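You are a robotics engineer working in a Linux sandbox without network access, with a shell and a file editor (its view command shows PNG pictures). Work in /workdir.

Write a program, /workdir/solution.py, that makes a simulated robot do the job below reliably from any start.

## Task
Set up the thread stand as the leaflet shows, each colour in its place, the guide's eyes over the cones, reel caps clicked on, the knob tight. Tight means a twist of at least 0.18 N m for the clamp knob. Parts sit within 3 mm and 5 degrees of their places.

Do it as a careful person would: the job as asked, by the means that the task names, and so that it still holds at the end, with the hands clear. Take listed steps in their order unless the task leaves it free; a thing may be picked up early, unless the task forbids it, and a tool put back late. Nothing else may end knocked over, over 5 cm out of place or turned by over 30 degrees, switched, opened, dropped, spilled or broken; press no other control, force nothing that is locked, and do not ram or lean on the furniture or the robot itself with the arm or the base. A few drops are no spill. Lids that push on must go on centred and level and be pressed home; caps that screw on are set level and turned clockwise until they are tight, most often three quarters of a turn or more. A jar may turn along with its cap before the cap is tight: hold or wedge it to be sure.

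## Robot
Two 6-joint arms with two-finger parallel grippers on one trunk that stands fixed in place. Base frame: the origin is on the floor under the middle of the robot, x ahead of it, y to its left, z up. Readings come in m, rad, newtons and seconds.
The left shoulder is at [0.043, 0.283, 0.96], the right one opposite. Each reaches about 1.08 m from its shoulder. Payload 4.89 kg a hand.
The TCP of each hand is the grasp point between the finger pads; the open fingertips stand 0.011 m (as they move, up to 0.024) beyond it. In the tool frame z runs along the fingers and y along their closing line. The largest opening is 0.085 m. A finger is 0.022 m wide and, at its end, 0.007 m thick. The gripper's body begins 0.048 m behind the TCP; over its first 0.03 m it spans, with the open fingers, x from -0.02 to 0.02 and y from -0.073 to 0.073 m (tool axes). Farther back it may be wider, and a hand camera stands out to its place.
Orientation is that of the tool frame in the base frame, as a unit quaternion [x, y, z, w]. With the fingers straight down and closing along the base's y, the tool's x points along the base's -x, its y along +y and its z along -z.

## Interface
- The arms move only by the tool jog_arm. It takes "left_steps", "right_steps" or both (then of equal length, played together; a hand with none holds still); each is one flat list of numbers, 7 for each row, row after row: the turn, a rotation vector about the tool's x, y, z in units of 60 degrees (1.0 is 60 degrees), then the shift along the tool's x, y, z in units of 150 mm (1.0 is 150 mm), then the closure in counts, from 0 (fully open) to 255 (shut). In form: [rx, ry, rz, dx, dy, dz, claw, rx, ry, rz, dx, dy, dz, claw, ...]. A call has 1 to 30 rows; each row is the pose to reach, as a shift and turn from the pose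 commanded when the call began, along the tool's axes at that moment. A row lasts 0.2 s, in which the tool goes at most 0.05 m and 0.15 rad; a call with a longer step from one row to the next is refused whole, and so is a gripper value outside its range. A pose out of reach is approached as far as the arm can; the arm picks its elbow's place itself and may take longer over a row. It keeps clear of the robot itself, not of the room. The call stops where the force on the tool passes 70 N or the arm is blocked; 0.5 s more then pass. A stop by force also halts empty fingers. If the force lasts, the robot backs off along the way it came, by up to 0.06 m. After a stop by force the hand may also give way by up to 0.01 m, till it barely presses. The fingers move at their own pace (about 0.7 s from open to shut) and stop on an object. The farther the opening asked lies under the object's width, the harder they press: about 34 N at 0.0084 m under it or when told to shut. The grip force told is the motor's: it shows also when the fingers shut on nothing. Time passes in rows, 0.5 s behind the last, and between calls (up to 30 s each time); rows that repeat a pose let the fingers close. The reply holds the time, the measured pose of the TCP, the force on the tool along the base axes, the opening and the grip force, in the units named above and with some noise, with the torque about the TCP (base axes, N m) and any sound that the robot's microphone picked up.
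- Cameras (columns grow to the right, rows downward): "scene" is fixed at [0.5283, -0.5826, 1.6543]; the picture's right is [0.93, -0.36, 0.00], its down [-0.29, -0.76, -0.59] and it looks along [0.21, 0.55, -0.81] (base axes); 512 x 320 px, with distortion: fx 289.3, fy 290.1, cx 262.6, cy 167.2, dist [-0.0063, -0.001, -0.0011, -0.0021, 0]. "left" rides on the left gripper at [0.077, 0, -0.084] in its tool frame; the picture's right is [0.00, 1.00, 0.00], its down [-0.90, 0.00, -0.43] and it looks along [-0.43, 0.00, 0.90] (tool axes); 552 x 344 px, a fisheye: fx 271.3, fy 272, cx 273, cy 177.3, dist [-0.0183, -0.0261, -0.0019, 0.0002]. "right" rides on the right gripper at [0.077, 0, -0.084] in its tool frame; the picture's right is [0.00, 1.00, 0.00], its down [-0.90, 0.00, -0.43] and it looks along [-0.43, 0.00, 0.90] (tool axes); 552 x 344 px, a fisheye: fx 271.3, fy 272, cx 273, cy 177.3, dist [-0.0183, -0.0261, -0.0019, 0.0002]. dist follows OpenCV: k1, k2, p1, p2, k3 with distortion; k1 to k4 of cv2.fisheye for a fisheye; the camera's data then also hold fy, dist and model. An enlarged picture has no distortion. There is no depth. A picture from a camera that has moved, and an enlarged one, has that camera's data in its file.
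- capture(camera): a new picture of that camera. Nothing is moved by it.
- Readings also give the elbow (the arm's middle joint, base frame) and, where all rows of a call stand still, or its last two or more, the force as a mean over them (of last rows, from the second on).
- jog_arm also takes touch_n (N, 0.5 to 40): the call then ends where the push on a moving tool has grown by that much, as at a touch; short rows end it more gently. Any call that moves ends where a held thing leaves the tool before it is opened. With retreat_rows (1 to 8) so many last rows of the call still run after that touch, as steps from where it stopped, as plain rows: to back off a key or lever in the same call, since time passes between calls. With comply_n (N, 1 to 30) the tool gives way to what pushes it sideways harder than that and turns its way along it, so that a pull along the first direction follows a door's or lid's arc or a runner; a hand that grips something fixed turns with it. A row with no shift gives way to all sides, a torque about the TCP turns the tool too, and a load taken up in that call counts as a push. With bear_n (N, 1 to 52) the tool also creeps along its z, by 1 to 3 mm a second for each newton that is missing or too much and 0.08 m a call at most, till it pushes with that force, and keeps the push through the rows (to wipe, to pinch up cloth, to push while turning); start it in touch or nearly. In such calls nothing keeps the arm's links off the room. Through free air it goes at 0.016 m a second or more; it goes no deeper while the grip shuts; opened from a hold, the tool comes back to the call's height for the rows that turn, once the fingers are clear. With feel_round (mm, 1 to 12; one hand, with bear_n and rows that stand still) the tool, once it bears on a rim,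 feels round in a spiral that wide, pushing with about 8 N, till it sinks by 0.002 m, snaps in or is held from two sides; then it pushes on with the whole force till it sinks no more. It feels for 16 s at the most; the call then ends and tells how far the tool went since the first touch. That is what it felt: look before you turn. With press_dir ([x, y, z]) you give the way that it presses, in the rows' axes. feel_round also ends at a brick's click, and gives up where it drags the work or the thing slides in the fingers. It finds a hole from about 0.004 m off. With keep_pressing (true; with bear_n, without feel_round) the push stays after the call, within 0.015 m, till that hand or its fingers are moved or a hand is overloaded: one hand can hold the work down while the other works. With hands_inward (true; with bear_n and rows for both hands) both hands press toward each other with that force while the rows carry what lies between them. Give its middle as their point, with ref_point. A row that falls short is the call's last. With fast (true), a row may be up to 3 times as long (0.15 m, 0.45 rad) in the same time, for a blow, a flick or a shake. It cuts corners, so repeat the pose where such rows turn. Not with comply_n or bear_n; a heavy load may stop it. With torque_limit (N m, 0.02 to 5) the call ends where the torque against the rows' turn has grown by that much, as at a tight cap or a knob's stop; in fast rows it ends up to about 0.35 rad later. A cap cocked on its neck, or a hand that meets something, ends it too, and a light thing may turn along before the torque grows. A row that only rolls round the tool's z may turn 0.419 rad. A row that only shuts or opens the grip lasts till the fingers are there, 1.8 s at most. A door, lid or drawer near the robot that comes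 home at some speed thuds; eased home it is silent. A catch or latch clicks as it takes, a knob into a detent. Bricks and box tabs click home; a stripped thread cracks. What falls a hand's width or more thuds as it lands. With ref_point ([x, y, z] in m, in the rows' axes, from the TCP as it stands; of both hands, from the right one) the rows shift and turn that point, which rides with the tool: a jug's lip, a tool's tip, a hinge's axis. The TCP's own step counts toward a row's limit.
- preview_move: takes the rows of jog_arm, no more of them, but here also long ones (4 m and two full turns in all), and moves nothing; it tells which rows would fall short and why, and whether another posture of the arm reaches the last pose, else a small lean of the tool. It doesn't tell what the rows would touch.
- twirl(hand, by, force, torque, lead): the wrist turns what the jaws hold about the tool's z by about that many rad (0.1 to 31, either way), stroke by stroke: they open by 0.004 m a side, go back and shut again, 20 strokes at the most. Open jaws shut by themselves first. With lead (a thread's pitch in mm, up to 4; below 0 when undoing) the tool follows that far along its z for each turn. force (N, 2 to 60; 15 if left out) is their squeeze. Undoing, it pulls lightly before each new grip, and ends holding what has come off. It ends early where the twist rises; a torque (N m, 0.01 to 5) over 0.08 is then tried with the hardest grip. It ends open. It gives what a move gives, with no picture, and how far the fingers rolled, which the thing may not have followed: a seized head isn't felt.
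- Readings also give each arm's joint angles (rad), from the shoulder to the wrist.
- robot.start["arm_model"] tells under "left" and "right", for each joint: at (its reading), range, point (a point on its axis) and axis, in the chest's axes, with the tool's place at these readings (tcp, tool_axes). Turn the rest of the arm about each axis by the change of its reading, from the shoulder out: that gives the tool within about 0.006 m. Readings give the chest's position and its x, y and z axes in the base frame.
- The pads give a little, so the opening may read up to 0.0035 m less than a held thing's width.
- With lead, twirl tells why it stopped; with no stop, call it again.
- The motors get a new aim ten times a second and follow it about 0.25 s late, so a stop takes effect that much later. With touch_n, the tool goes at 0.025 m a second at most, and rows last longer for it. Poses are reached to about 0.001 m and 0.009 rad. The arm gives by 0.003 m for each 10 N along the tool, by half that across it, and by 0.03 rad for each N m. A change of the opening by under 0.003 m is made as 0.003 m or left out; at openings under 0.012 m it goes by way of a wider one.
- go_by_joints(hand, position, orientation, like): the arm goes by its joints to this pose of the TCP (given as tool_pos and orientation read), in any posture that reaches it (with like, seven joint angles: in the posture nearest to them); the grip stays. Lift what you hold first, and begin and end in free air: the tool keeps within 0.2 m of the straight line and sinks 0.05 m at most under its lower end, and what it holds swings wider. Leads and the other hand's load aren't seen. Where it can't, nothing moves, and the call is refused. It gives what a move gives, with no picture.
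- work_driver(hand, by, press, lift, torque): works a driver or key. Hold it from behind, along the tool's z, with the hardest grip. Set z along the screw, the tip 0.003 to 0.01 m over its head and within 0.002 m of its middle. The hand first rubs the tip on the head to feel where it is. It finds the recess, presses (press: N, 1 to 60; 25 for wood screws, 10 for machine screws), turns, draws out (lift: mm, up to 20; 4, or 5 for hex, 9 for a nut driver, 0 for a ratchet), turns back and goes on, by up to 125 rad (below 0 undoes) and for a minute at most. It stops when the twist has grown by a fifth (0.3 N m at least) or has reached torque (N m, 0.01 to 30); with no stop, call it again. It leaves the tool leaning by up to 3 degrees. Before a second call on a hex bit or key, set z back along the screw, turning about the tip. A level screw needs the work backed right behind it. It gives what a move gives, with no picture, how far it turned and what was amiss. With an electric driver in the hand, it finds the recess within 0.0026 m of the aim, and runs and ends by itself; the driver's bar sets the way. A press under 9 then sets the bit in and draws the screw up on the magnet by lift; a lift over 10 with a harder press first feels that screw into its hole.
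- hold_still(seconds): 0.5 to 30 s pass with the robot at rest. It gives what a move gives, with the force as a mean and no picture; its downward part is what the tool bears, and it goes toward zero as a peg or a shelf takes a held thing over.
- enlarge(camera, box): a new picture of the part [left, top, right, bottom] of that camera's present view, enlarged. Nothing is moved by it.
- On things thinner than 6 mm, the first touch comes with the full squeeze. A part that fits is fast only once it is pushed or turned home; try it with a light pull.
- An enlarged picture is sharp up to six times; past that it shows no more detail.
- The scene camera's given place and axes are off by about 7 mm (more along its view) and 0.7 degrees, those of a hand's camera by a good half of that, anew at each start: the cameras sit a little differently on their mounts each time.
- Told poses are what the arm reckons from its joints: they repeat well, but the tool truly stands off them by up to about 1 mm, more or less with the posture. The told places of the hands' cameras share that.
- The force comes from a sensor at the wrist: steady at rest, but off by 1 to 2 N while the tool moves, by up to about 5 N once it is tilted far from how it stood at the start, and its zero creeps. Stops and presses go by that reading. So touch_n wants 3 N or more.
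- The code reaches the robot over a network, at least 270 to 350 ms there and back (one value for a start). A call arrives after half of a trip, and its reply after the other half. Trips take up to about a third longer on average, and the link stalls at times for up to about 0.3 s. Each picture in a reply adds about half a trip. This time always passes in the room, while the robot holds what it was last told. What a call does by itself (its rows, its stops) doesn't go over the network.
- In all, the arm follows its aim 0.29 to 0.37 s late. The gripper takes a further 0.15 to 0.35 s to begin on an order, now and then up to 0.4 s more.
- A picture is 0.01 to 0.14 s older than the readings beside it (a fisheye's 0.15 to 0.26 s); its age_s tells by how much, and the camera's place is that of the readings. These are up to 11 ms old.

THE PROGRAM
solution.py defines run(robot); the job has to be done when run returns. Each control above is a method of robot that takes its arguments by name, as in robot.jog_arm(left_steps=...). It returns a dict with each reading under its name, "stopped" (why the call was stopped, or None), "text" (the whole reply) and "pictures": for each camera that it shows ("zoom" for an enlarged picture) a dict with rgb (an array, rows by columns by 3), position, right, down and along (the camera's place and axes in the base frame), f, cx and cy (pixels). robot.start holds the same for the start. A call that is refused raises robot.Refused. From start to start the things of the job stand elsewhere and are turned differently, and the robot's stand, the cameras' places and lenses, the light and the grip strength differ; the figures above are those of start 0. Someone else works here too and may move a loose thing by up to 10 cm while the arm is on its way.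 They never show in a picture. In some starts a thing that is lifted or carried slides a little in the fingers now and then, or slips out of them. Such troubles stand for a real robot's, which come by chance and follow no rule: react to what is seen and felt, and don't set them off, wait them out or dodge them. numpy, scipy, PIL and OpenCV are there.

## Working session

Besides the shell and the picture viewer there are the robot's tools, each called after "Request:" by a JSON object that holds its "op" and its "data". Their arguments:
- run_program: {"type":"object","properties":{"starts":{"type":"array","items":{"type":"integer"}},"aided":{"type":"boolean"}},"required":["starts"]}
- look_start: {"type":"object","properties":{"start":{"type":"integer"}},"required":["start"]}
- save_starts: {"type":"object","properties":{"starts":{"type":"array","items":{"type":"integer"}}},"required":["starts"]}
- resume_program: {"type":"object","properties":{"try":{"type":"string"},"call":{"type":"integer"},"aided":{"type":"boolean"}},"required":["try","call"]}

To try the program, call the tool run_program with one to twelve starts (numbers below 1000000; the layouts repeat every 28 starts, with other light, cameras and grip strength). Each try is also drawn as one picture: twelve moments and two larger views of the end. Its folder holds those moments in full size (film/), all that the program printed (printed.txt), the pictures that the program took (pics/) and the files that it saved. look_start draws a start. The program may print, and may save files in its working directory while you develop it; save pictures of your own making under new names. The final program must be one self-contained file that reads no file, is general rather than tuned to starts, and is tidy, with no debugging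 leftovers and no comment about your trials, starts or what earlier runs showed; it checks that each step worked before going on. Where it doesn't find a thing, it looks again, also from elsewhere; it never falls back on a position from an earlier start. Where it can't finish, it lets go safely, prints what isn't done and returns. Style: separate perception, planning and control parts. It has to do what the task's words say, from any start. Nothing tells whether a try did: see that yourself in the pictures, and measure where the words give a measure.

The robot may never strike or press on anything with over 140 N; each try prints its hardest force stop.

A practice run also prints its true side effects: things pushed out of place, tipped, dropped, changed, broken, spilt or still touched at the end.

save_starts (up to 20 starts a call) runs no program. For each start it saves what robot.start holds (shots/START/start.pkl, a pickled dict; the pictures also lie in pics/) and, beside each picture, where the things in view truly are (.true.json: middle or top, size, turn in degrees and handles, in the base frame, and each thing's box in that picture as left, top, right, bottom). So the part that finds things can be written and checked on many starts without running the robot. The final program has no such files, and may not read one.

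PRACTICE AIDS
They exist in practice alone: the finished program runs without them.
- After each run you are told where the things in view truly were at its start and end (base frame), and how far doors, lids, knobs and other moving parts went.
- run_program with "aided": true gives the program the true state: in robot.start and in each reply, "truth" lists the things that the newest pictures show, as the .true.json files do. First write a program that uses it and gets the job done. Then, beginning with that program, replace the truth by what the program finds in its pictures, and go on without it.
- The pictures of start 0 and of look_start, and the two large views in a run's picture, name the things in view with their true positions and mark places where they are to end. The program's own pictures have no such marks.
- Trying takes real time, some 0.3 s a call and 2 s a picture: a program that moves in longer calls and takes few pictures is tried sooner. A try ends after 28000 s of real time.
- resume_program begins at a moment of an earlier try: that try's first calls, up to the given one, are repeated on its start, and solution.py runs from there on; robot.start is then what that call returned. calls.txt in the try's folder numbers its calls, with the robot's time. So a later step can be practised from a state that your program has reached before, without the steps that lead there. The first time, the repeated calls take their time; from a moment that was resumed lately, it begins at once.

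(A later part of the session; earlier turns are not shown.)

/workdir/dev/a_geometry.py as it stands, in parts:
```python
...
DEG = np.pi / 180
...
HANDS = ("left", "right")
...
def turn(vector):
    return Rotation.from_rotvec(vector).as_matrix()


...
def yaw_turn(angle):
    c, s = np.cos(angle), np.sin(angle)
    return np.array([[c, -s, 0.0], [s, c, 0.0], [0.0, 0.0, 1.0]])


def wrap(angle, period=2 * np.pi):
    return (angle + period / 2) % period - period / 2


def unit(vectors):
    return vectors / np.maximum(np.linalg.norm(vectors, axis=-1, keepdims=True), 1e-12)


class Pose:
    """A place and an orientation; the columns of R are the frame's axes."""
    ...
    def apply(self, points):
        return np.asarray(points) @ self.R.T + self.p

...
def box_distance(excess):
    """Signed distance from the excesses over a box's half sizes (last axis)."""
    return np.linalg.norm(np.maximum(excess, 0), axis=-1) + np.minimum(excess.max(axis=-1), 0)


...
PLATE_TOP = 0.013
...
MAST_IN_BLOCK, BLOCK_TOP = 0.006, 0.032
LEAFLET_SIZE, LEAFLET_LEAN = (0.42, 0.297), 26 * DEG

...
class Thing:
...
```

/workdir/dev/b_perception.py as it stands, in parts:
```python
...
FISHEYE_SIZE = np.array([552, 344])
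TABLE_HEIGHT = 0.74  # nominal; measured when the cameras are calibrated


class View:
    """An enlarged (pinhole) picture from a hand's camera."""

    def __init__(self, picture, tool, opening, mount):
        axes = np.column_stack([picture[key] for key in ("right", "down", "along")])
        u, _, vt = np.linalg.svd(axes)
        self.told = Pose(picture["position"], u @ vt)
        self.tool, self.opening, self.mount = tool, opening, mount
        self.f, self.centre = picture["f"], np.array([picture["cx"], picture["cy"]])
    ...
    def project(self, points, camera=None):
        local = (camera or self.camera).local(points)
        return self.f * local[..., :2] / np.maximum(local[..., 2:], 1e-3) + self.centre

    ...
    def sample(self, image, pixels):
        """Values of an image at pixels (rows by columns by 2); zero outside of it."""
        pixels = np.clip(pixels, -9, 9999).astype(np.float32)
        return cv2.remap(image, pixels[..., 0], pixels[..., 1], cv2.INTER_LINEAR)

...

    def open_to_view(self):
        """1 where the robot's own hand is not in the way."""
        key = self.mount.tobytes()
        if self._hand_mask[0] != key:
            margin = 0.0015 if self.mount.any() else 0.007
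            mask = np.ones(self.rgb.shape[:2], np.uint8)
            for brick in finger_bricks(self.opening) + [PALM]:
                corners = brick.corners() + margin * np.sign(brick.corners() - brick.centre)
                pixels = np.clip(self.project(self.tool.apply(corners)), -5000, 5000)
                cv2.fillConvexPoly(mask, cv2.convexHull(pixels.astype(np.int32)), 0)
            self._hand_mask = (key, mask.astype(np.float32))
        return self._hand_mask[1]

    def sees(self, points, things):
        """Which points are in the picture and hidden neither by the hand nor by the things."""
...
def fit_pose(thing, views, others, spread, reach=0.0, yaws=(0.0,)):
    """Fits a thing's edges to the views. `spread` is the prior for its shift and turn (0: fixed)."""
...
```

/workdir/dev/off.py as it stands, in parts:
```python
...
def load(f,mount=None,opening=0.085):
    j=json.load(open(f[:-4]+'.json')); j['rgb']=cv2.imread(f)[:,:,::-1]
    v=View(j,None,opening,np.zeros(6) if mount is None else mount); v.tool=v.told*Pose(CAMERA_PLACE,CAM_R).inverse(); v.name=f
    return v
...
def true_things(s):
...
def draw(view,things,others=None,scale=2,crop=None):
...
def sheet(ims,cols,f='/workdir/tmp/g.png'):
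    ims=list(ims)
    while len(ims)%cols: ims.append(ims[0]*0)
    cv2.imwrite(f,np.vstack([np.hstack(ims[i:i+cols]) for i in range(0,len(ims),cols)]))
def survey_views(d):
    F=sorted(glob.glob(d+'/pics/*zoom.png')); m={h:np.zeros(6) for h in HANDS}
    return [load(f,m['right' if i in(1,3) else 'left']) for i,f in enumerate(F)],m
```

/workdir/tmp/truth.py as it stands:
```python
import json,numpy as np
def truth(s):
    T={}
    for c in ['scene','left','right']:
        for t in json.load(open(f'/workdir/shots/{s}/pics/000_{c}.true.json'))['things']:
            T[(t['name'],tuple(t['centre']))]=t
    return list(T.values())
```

View /workdir/tmp/g.png

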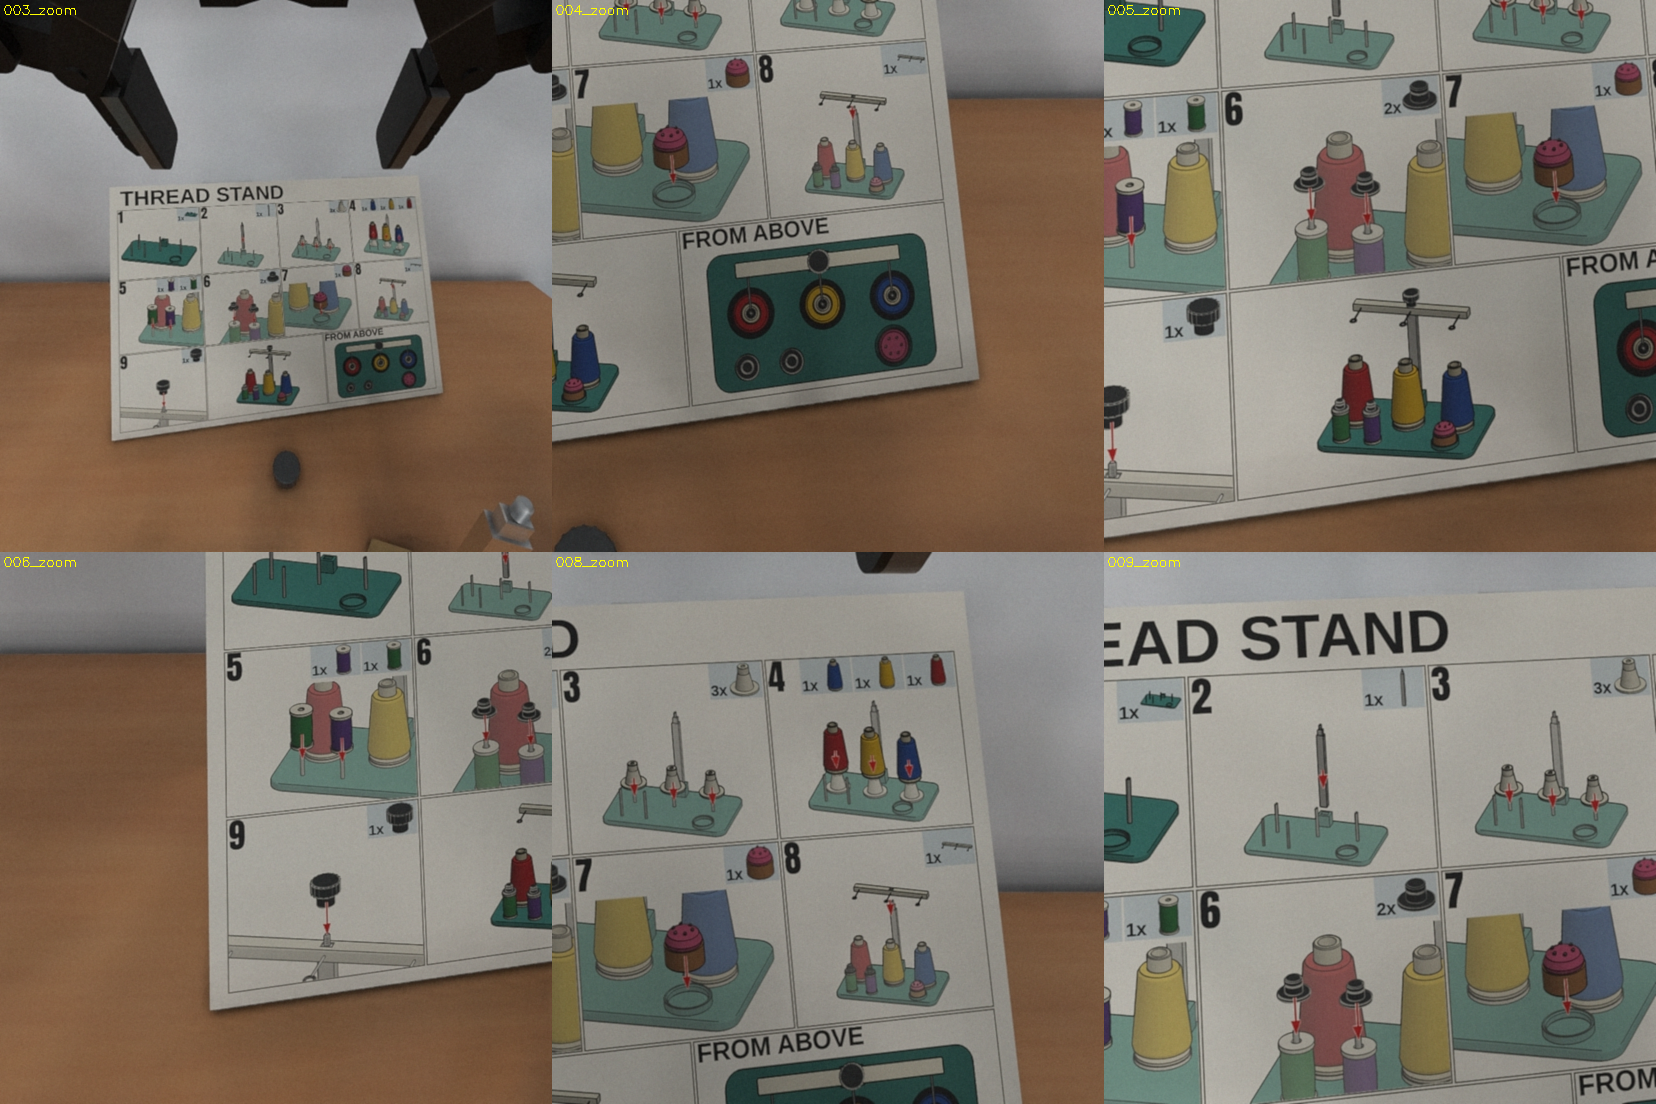

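```bash
cd /workdir && cat > tmp/t2.py <<'EOF'
exec(open('/workdir/dev/off.py').read())
def calviews(d):
    s=int(d.split('start')[1]); vs,m=survey_views(d); M,p,R=pickle.load(open(f'tmp/cal{s}.pkl','rb'))
    for h in HANDS: m[h][:]=M[h]
    return s,vs
s,vs=calviews('runs/011_start4')
def tri(obs):
    A=np.zeros((3,3));b=np.zeros(3)
    for i,u in obs:
        v=vs[i]; u=551-np.array(u,float); c=v.camera; d=unit(c.R@np.r_[(u-v.centre)/v.f,1]); M=np.eye(3)-np.outer(d,d); A+=M;b+=M@c.p
    return np.linalg.solve(A,b)
TL=tri([(2,(225,101)),(0,(366,101))]); BL=tri([(1,(121,242)),(2,(239,247)),(0,(360,246))]); BR=tri([(1,(298,228)),(2,(412,233)),(0,(527,233)),(3,(184,228))])
print(TL,BL,BR,np.linalg.norm(BL-BR),np.linalg.norm(TL-BL),np.degrees(np.arccos(unit(TL-BL)[2])))
# colour statistics
stats={}
for d in sorted(glob.glob('runs/01[01]_start*')):
    s,vs=calviews(d); T=true_things(s)
    for v in vs[:4]:
        g=np.array([(x,y,.74) for x in np.arange(.6,1.05,.02) for y in np.arange(-.55,.55,.02)])
        ok=v.sees(g,[]); c=v.sample(v.rgb,v.project(g[ok])[None])[0]; wood=np.median(c,0)
        stats.setdefault('woodraw',[]).append(wood[None])
        gain=np.float32([.62,.42,.28])/wood; im=cv2.GaussianBlur(v.rgb,(0,0),0.8)*gain
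        stats.setdefault('wood',[]).append(v.sample(im.astype(np.float32),v.project(g[v.sees(g,T)])[None])[0])
        for t in T:
            z={'base':.013,'holder':.02,'cap':.008,'knob':.018,'cushion':.032,'guide':.013,'block':.03,'mast':.1}.get(t.kind,.05 if 'cone' in t.kind else .018)
            pts=np.array([[0,0,z]])
            if t.kind=='base': pts=np.array([[x,y,z] for x in np.linspace(-.12,.12,7) for y in(-.03,.03)])
            if t.kind=='block': pts=np.array([[x,y,z] for x in(-.025,.025) for y in(-.022,.022)])
            if t.kind=='guide': pts=np.array([[x,0,z] for x in(-.07,-.03,.03,.07)])
            P=t.pose.apply(pts); ok=v.sees(P,[o for o in T if o is not t])
            if ok.any(): stats.setdefault(t.kind,[]).append(v.sample(im.astype(np.float32),v.project(P[ok])[None])[0])
for k,c in stats.items():
    c=np.vstack(c).astype(np.float32); h=cv2.cvtColor(c[None],cv2.COLOR_RGB2HSV)[0]
    if k in('red cone',): h[:,0]=wrap(h[:,0],360)
    print('%-12s'%k,len(c),'H',np.percentile(h[:,0],[2,10,50,90,98]).round(0),'S',np.percentile(h[:,1],[2,10,50,90,98]).round(2),'V',np.percentile(h[:,2],[2,10,50,90,98]).round(2))
EOF
python tmp/t2.py
```

```text
[1.1712 0.2406 1.002 ] [1.013  0.2245 0.7462] [ 1.0611 -0.1916  0.7421] 0.4189248276947256 0.3011365130555236 31.864531014804818
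woodraw      56 H [25. 27. 29. 31. 32.] S [0.35 0.39 0.44 0.48 0.51] V [0.44 0.53 0.61 0.71 0.74]
wood         40234 H [22. 23. 24. 25. 27.] S [0.27 0.53 0.56 0.58 0.6 ] V [0.44 0.55 0.63 0.71 0.76]
base         724 H [153. 160. 164. 166. 167.] S [0.25 0.34 0.38 0.4  0.44] V [0.31 0.37 0.46 0.52 0.54]
holder       110 H [23. 24. 27. 30. 32.] S [0.19 0.21 0.24 0.28 0.29] V [0.53 0.58 0.69 0.77 0.86]
red cone     34 H [0. 0. 1. 1. 9.] S [0.57 0.7  0.72 0.74 0.75] V [0.44 0.48 0.58 0.63 0.64]
yellow cone  35 H [39. 39. 40. 41. 41.] S [0.77 0.79 0.81 0.83 0.83] V [0.59 0.65 0.72 0.76 0.78]
blue cone    40 H [175. 220. 221. 223. 224.] S [0.37 0.52 0.56 0.59 0.6 ] V [0.37 0.39 0.44 0.48 0.5 ]
guide        165 H [20. 23. 27. 32. 33.] S [0.17 0.18 0.2  0.23 0.24] V [0.79 0.83 0.88 0.93 0.96]
green reel   36 H [ 23.  30. 105. 111. 113.] S [0.19 0.21 0.39 0.42 0.43] V [0.26 0.29 0.34 0.76 0.87]
purple reel  41 H [ 18.  25. 294. 325. 353.] S [0.2  0.21 0.35 0.39 0.39] V [0.27 0.3  0.34 0.85 0.89]
cushion      36 H [347. 348. 350. 353. 354.] S [0.41 0.45 0.5  0.54 0.54] V [0.54 0.57 0.61 0.69 0.73]
mast         40 H [21. 23. 25. 27. 34.] S [0.35 0.46 0.54 0.56 0.58] V [0.46 0.49 0.54 0.57 0.58]
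block        153 H [29. 29. 30. 32. 32.] S [0.51 0.52 0.54 0.55 0.56] V [0.53 0.57 0.65 0.73 0.75]
cap          75 H [15. 17. 23. 27. 30.] S [0.1  0.11 0.15 0.19 0.21] V [0.15 0.17 0.23 0.29 0.32]
knob         36 H [14. 18. 23. 31. 35.] S [0.08 0.08 0.12 0.15 0.16] V [0.22 0.22 0.26 0.31 0.34]
```

```bash
cd /workdir && sed -i 's/\[.62,.42,.28\]/[.62,.472,.35]/' tmp/t2.py && python tmp/t2.py
```

```text
[1.1712 0.2406 1.002 ] [1.013  0.2245 0.7462] [ 1.0611 -0.1916  0.7421] 0.4189248276947256 0.3011365130555236 31.864531014804818
woodraw      56 H [25. 27. 29. 31. 32.] S [0.35 0.39 0.44 0.48 0.51] V [0.44 0.53 0.61 0.71 0.74]
wood         40234 H [23. 25. 26. 28. 32.] S [0.13 0.42 0.46 0.48 0.5 ] V [0.44 0.55 0.63 0.71 0.76]
base         724 H [176. 178. 180. 182. 183.] S [0.33 0.41 0.45 0.47 0.5 ] V [0.35 0.42 0.52 0.58 0.61]
holder       110 H [ 12.  19.  30.  81. 212.] S [0.01 0.02 0.06 0.1  0.11] V [0.53 0.58 0.69 0.77 0.87]
red cone     34 H [-3. -3. -2. -1.  7.] S [0.49 0.65 0.68 0.7  0.71] V [0.44 0.48 0.58 0.63 0.64]
yellow cone  35 H [44. 45. 46. 47. 47.] S [0.72 0.74 0.76 0.78 0.79] V [0.59 0.65 0.72 0.76 0.78]
blue cone    40 H [220. 221. 222. 223. 228.] S [0.43 0.62 0.65 0.67 0.68] V [0.46 0.49 0.55 0.6  0.62]
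guide        165 H [  4.  22. 149. 284. 352.] S [0.   0.01 0.02 0.04 0.06] V [0.8  0.83 0.89 0.94 0.96]
green reel   36 H [ 59. 111. 129. 140. 351.] S [0.01 0.03 0.37 0.43 0.44] V [0.29 0.32 0.38 0.77 0.87]
purple reel  41 H [ 11. 263. 269. 288. 324.] S [0.02 0.03 0.41 0.45 0.45] V [0.33 0.38 0.42 0.85 0.89]
cushion      36 H [334. 335. 336. 339. 340.] S [0.34 0.38 0.44 0.48 0.49] V [0.54 0.57 0.61 0.69 0.73]
mast         40 H [21. 24. 27. 31. 46.] S [0.18 0.33 0.43 0.45 0.47] V [0.46 0.49 0.54 0.57 0.58]
block        153 H [33. 33. 35. 37. 38.] S [0.39 0.4  0.42 0.44 0.45] V [0.53 0.57 0.65 0.73 0.75]
cap          75 H [205. 210. 221. 265. 320.] S [0.02 0.03 0.06 0.1  0.11] V [0.15 0.18 0.25 0.32 0.35]
knob         36 H [194. 207. 216. 222. 231.] S [0.05 0.05 0.09 0.13 0.13] V [0.24 0.25 0.29 0.34 0.36]
```

```bash
cd /workdir && python - <<'EOF'
s=open('dev/a_geometry.py').read()
s=s.replace("LEAFLET_SIZE, LEAFLET_LEAN = (0.42, 0.297), 26 * DEG","LEAFLET_SIZE, LEAFLET_LEAN = (0.42, 0.3), 30 * DEG")
open('dev/a_geometry.py','w').write(s)
s=open('dev/b_perception.py').read()
s=s.replace('''TABLE_HEIGHT = 0.74  # nominal; measured when the cameras are calibrated
''','''TABLE_HEIGHT = 0.74
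WOOD = np.float32([0.62, 0.472, 0.35])  # the table's colour, which sets the white balance
COLOURS = {  # spans of hue (degrees), saturation and value
    "wood": ((15, 38), (0.28, 0.65), (0.2, 9)), "tan": ((31, 44), (0.28, 0.58), (0.42, 9)),
    "teal": ((160, 200), (0.25, 1), (0.2, 9)), "pink": ((315, 346), (0.26, 1), (0.3, 9)),
    "red": ((347, 372), (0.5, 1), (0.2, 9)), "yellow": ((40, 62), (0.58, 1), (0.3, 9)),
    "blue": ((208, 242), (0.42, 1), (0.2, 9)), "green": ((100, 156), (0.22, 1), (0.12, 9)),
    "purple": ((250, 302), (0.22, 1), (0.12, 9)),
    "white": ((0, 360), (0, 0.2), (0.47, 9)), "black": ((0, 360), (0, 0.27), (0, 0.42)),
}
''')
s=s.replace('''    def open_to_view(self):''','''    def colour(self, name):
        """1 where the picture shows that colour."""
        if self._colours is None:
            rgb = cv2.GaussianBlur(self.rgb, (0, 0), 0.8)
            hue, saturation, value = cv2.split(cv2.cvtColor(rgb, cv2.COLOR_RGB2HSV))
            wooden = (hue > 10) & (hue < 45) & (saturation > 0.25) & (value > 0.2)
            if wooden.mean() > 0.04:
                rgb = rgb * (WOOD / np.median(rgb[wooden], axis=0))
            self._colours = cv2.split(cv2.cvtColor(rgb, cv2.COLOR_RGB2HSV))
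        hue, saturation, value = self._colours
        hues, saturations, values = COLOURS[name]
        return np.float32(((hue - hues[0]) % 360 <= hues[1] - hues[0])
                          & (saturation >= saturations[0]) & (saturation <= saturations[1])
                          & (value >= values[0]) & (value <= values[1]))

    def open_to_view(self):''')
s+='''

# How each kind shows from above: its colour, the height and the half sizes of that patch.
PATCHES = {
    "base": ("teal", PLATE_TOP, (0.14, 0.078)), "leaflet": ("white", 0.0, (0.21, 0.025)),
    "block": ("tan", 0.028, (0.04, 0.035)), "guide": ("white", 0.012, (0.105, 0.01)),
    "holder": ("white", 0.004, 0.028), "cushion": ("pink", 0.027, 0.018),
    "cap": ("black", 0.004, 0.014), "knob": ("black", 0.018, 0.014),
    **{f"{colour} cone": (colour, 0.04, 0.026) for colour in ("red", "yellow", "blue")},
    **{f"{colour} reel": (colour, 0.015, 0.012) for colour in ("green", "purple")},
}
CELL = 0.004
GRID = np.stack(np.meshgrid(np.arange(0.35, 1.4, CELL), np.arange(-0.85, 0.85, CELL), indexing="ij"), axis=-1)
LYING_FLAT = [0.01, 0.01, 0.0007, 0, 0, 0.1]


def map_of(colour, height, views):
    """The table seen from above: in what share of the views a cell, at that height, has the colour."""
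    cells = np.dstack([GRID, np.full(GRID.shape[:2], TABLE_HEIGHT + height)])
    votes = voters = 0
    for view in views:
        pixels = view.project(cells)
        votes = votes + view.sample(view.colour(colour) * view.open_to_view(), pixels)
        voters = voters + view.sample(view.open_to_view(), pixels)
    return votes / np.maximum(voters, 1)


def table_top(views):
    """1 in the cells of the table's top."""
    wooden = cv2.morphologyEx(np.uint8(map_of("wood", 0, views) > 0.45), cv2.MORPH_OPEN, np.ones((5, 5)))
    top = np.zeros(wooden.shape, np.float32)
    if wooden.any():
        cv2.fillConvexPoly(top, cv2.convexHull(cv2.findNonZero(wooden)), 1)
    return top


def patch_kernel(half, yaw, border=0.012):
    """Rewards the colour within the patch and, less so, its absence round it."""
    cells = int((np.linalg.norm(half) + 1.5 * border) / CELL) + 1
    axis = np.arange(-cells, cells + 1) * CELL
    points = np.stack(np.meshgrid(axis, axis, indexing="ij"), axis=-1) @ yaw_turn(yaw)[:2, :2]
    outside = box_distance(np.abs(points) - half) if np.ndim(half) else np.linalg.norm(points, axis=-1) - half
    patch, round_it = outside < 0, (outside > 0.002) & (outside < border)
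    return np.float32(patch / patch.sum() - 0.6 * round_it / round_it.sum())


def candidates(kind, views, region, count):
    """Rough poses at which the kind's patch of colour shows, best first, with their scores."""
    colour, height, half = PATCHES[kind]
    shown = map_of(colour, height, views) * region
    yaws = np.arange(-180, 0, 4) * DEG if np.ndim(half) else [0.0]
    scores = np.array([cv2.filter2D(shown, -1, patch_kernel(half, yaw), borderType=cv2.BORDER_CONSTANT)
                       for yaw in yaws])
    best = scores.max(axis=0)
    for _ in range(count):
        cell = np.unravel_index(best.argmax(), best.shape)
        if best[cell] < 0.15:
            return
        pose = Pose([*GRID[cell], TABLE_HEIGHT], yaw_turn(yaws[scores[:, cell[0], cell[1]].argmax()]))
        if kind == "leaflet":
            pose = pose * Pose([0, -half[1], 0.002], turn([np.pi / 2 - LEAFLET_LEAN, 0, 0]))
        yield pose, float(best[cell])
        best[np.linalg.norm(GRID - GRID[cell], axis=-1) < max(np.min(half), 0.022)] = 0


def settle(kind, pose, views, others, reach=0.012):
    """Fits a thing that stands on the table near a rough pose, trying each way round."""
    if not np.ndim(PATCHES[kind][2]):
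        return fit_pose(Thing(kind, pose), views, others, LYING_FLAT[:5] + [0], reach)
    ways = {"base": (0, 180), "guide": (0, 180), "block": (0, 90)}.get(kind, (0,))
    sweep = np.linspace(-1, 1, 7) * (15 if kind == "block" else 4.5) * DEG
    fits = [fit_pose(Thing(kind, Pose(pose.p, yaw_turn(way * DEG) @ pose.R)), views, others, LYING_FLAT,
                     reach, sweep) for way in ways]
    return max(fits, key=lambda fit: fit.support)
'''
open('dev/b_perception.py','w').write(s)
s=open('dev/off.py').read()
s+='''
def calviews(d):
    s=int(d.split('start')[1]); vs,m=survey_views(d); M,p,R=pickle.load(open(f'/workdir/tmp/cal{s}.pkl','rb'))
    for h in HANDS: m[h][:]=M[h]
    return s,vs
'''
open('dev/off.py','w').write(s)
EOF
cat > tmp/t3.py <<'EOF'
exec(open('/workdir/dev/off.py').read())
for d in sorted(glob.glob('runs/01[01]_start*'))[:int(sys.argv[1])]:
    s,vs=calviews(d); T=true_things(s); vs=vs[:4]; t0=time.time(); top=table_top(vs)
    print('start',s)
    for k in PATCHES:
        out=[]
        for P,sc in candidates(k,vs,top,{'holder':5,'cap':4,'knob':4}.get(k,2)):
            f=settle(k,P,vs,[])
            tt=[t for t in T if t.kind==k]
            if tt:
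                t=min(tt,key=lambda t:np.linalg.norm(t.pose.p-f.pose.p)); e=np.linalg.norm((t.pose.p-f.pose.p)[:2])*1000
                out.append('%s%.2f/%.2f e%.0f'%('*' if e<8 else '',sc,f.support,e)+(' y%.0f'%(wrap(f.pose.yaw-t.pose.yaw)/DEG) if np.ndim(PATCHES[k][2]) else ''))
            else: out.append('%.2f/%.2f %s %.0f'%(sc,f.support,f.pose.p.round(3),f.pose.yaw/DEG))
        print('  %-11s'%k,' | '.join(out))
    print('  %.1fs'%(time.time()-t0))
EOF
python tmp/t3.py 5
```

```text
start 1
  base        *0.94/0.94 e2 y-0 | 0.58/0.39 e90 y1
  leaflet     0.51/1.00 [1.025 0.11  0.743] -86 | 0.50/0.65 [1.024 0.147 0.742] -86
  block       *0.88/0.72 e2 y1 | 0.42/0.37 e46 y-179
  guide       *0.87/0.94 e2 y-0 | *0.77/0.94 e2 y-0
  holder      *0.97/0.86 e2 | *0.89/0.91 e2 | *0.89/0.89 e2 | 0.62/0.33 e109 | 0.61/0.48 e471
  cushion     *0.86/0.59 e6 | 0.19/0.57 e452
  cap         *0.82/0.88 e3 | 0.72/0.47 e238 | *0.54/0.71 e3 | 0.33/0.52 e665
  knob        *0.91/0.94 e2 | 0.66/0.40 e1102 | 0.65/0.38 e1124 | 0.64/0.50 e239
  red cone    *0.69/0.93 e1 | *0.43/0.93 e1
  yellow cone *0.69/0.89 e2 | *0.56/0.87 e2
  blue cone   *0.65/0.88 e2 | *0.45/0.88 e2
  green reel  *0.84/0.99 e2
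  purple reel *0.74/0.83 e3
  3.2s
start 2
  base        *0.95/0.97 e2 y-0 | 0.59/0.38 e91 y0
  leaflet     0.50/0.44 [ 1.1   -0.13   0.742] -77 | 0.49/0.92 [ 1.04  -0.128  0.741] -93
  block       *0.87/0.61 e5 y90 | 0.44/0.56 e8 y-90
  guide       *0.88/0.99 e2 y0 | *0.76/0.97 e2 y0
  holder      *0.94/0.92 e2 | *0.91/0.92 e3 | *0.90/0.92 e1 | 0.58/0.40 e439 | 0.54/0.38 e252
  cushion     *0.83/0.77 e3 | 0.18/0.53 e170
  cap         *0.81/0.86 e1 | *0.73/0.88 e2 | 0.71/0.48 e107 | 0.48/0.54 e392
  knob        *0.92/0.88 e2 | 0.76/0.41 e518 | 0.71/0.25 e993 | 0.70/0.51 e168
  red cone    *0.70/0.94 e3 | *0.49/0.94 e3
  yellow cone *0.65/0.86 e1 | *0.44/0.86 e2
  blue cone   *0.64/0.94 e0 | *0.53/0.89 e1
  green reel  *0.83/0.94 e1
  purple reel *0.82/0.82 e1 | 0.18/0.60 e357
  3.0s
start 3
  base        *0.94/0.89 e1 y0 | 0.58/0.40 e91 y0
  leaflet     0.51/1.00 [1.049 0.092 0.744] -86 | 0.50/0.65 [1.048 0.129 0.743] -86
  block       *0.87/0.76 e1 y0 | *0.41/0.66 e7 y90
  guide       *0.89/0.93 e2 y0 | *0.81/0.93 e2 y0
  holder      *0.91/0.92 e1 | *0.88/0.92 e3 | *0.87/0.91 e2 | 0.61/0.38 e107 | 0.58/0.50 e242
  cushion     *0.79/0.72 e4 | 0.19/0.55 e463
  cap         *0.90/0.92 e1 | *0.86/0.92 e1 | 0.67/0.54 e89 | 0.38/0.57 e398
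  knob        *0.92/0.91 e1 | 0.64/0.48 e88 | 0.63/0.46 e111 | 0.58/0.29 e1024
  red cone    *0.66/0.96 e2 | *0.30/0.96 e2
  yellow cone *0.66/0.95 e4 | *0.65/0.95 e4
  blue cone   *0.69/0.93 e2 | 0.39/0.45 e14
  green reel  *0.52/0.98 e1
  purple reel *0.32/0.92 e2 | 0.16/0.60 e880
  3.0s
start 8
  base        *0.94/0.93 e1 y-0 | 0.58/0.38 e71 y180
  leaflet     0.52/0.99 [1.049 0.036 0.744] -90 | 0.52/0.46 [1.174 0.009 0.742] -89
  block       *0.81/0.69 e3 y-0 | *0.46/0.66 e6 y2
  guide       *0.94/0.98 e1 y0 | *0.81/0.98 e1 y0
  holder      *0.93/0.95 e1 | *0.89/0.92 e1 | *0.88/0.91 e1 | 0.62/0.33 e129 | 0.59/0.45 e332
  cushion     *0.88/0.69 e3 | 0.19/0.58 e367
  cap         *0.88/0.82 e1 | *0.87/0.91 e1 | 0.64/0.37 e49 | 0.38/0.59 e438
  knob        *0.92/0.83 e1 | 0.73/0.57 e51 | 0.68/0.55 e116 | 0.62/0.36 e1062
  red cone    *0.70/0.93 e1 | *0.36/0.50 e7
  yellow cone *0.65/0.91 e1 | *0.54/0.92 e1
  blue cone   *0.68/0.88 e1 | *0.41/0.89 e1
  green reel  *0.72/0.97 e1
  purple reel *0.70/0.84 e1
  3.3s
start 12
  base        *0.95/0.96 e1 y-0 | 0.59/0.43 e91 y-0
  leaflet     0.49/0.32 [1.123 0.042 0.742] -56 | 0.49/0.94 [1.04  0.03  0.743] -95
  block       *0.87/0.62 e2 y-1 | 0.47/0.46 e31 y-76
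  guide       *0.88/0.99 e2 y-0 | 0.80/0.57 e14 y-0
  holder      *0.94/0.95 e2 | *0.92/0.90 e3 | *0.88/0.93 e3 | 0.62/0.42 e156 | 0.54/0.53 e324
  cushion     *0.77/0.76 e1 | 0.21/0.54 e86
  cap         *0.75/0.87 e4 | 0.74/0.50 e97 | *0.63/0.76 e1 | 0.38/0.62 e322
  knob        *0.93/0.94 e3 | 0.71/0.52 e101 | 0.63/0.64 e793 | 0.57/0.41 e842
  red cone    *0.65/0.88 e1 | *0.45/0.89 e1
  yellow cone *0.64/0.94 e2 | *0.52/0.94 e2
  blue cone   *0.73/0.94 e2 | *0.39/0.93 e2
  green reel  *0.85/0.93 e2 | *0.19/0.93 e2
  purple reel *0.62/0.90 e2 | 0.24/0.48 e692
  4.0s
```

```bash
cd /workdir && cat > tmp/t4.py <<'EOF'
exec(open('/workdir/dev/off.py').read())
T=true_things(0); ims=[]
m=np.array([.0033,.0044,-.0065,-.0032,.0041,-.0066])
for n,k in (('006','holder'),('012','yellow cone'),('075','cap'),('081','cushion'),('100','cushion'),('088','green reel'),('132','knob'),('124','block'),('118','mast'),('049','base'),('055','guide'),('031','base')):
    v=load(f'runs/006_start0/pics/{n}_zoom.png',m.copy() if int(n)<70 else np.zeros(6))
    t=min([t for t in T if t.kind==k],key=lambda t:np.linalg.norm(v.project(t.middle)-276))
    t=Thing(k,t.pose)
    for r in (0.015,0.003,0):
        f=fit_pose(t,[v],[],[.01,.01,.003 if k not in('mast',) else .01,0,0,.05 if k in('block','guide','base') else 0],r); t.pose=f.pose
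    print(n,k,'%.2f'%f.support)
    ims.append(draw(v,[t],scale=1)[::-1,::-1])
sheet(ims,4)
EOF
python tmp/t4.py; ls runs/008_start0/pics/*zoom.png | wc -l
```

```text
006 holder 0.77
012 yellow cone 0.79
075 cap 0.81
081 cushion 0.67
100 cushion 1.00
088 green reel 0.63
132 knob 0.56
124 block 0.63
118 mast 0.82
049 base 0.83
055 guide 1.00
031 base 0.93
13
```

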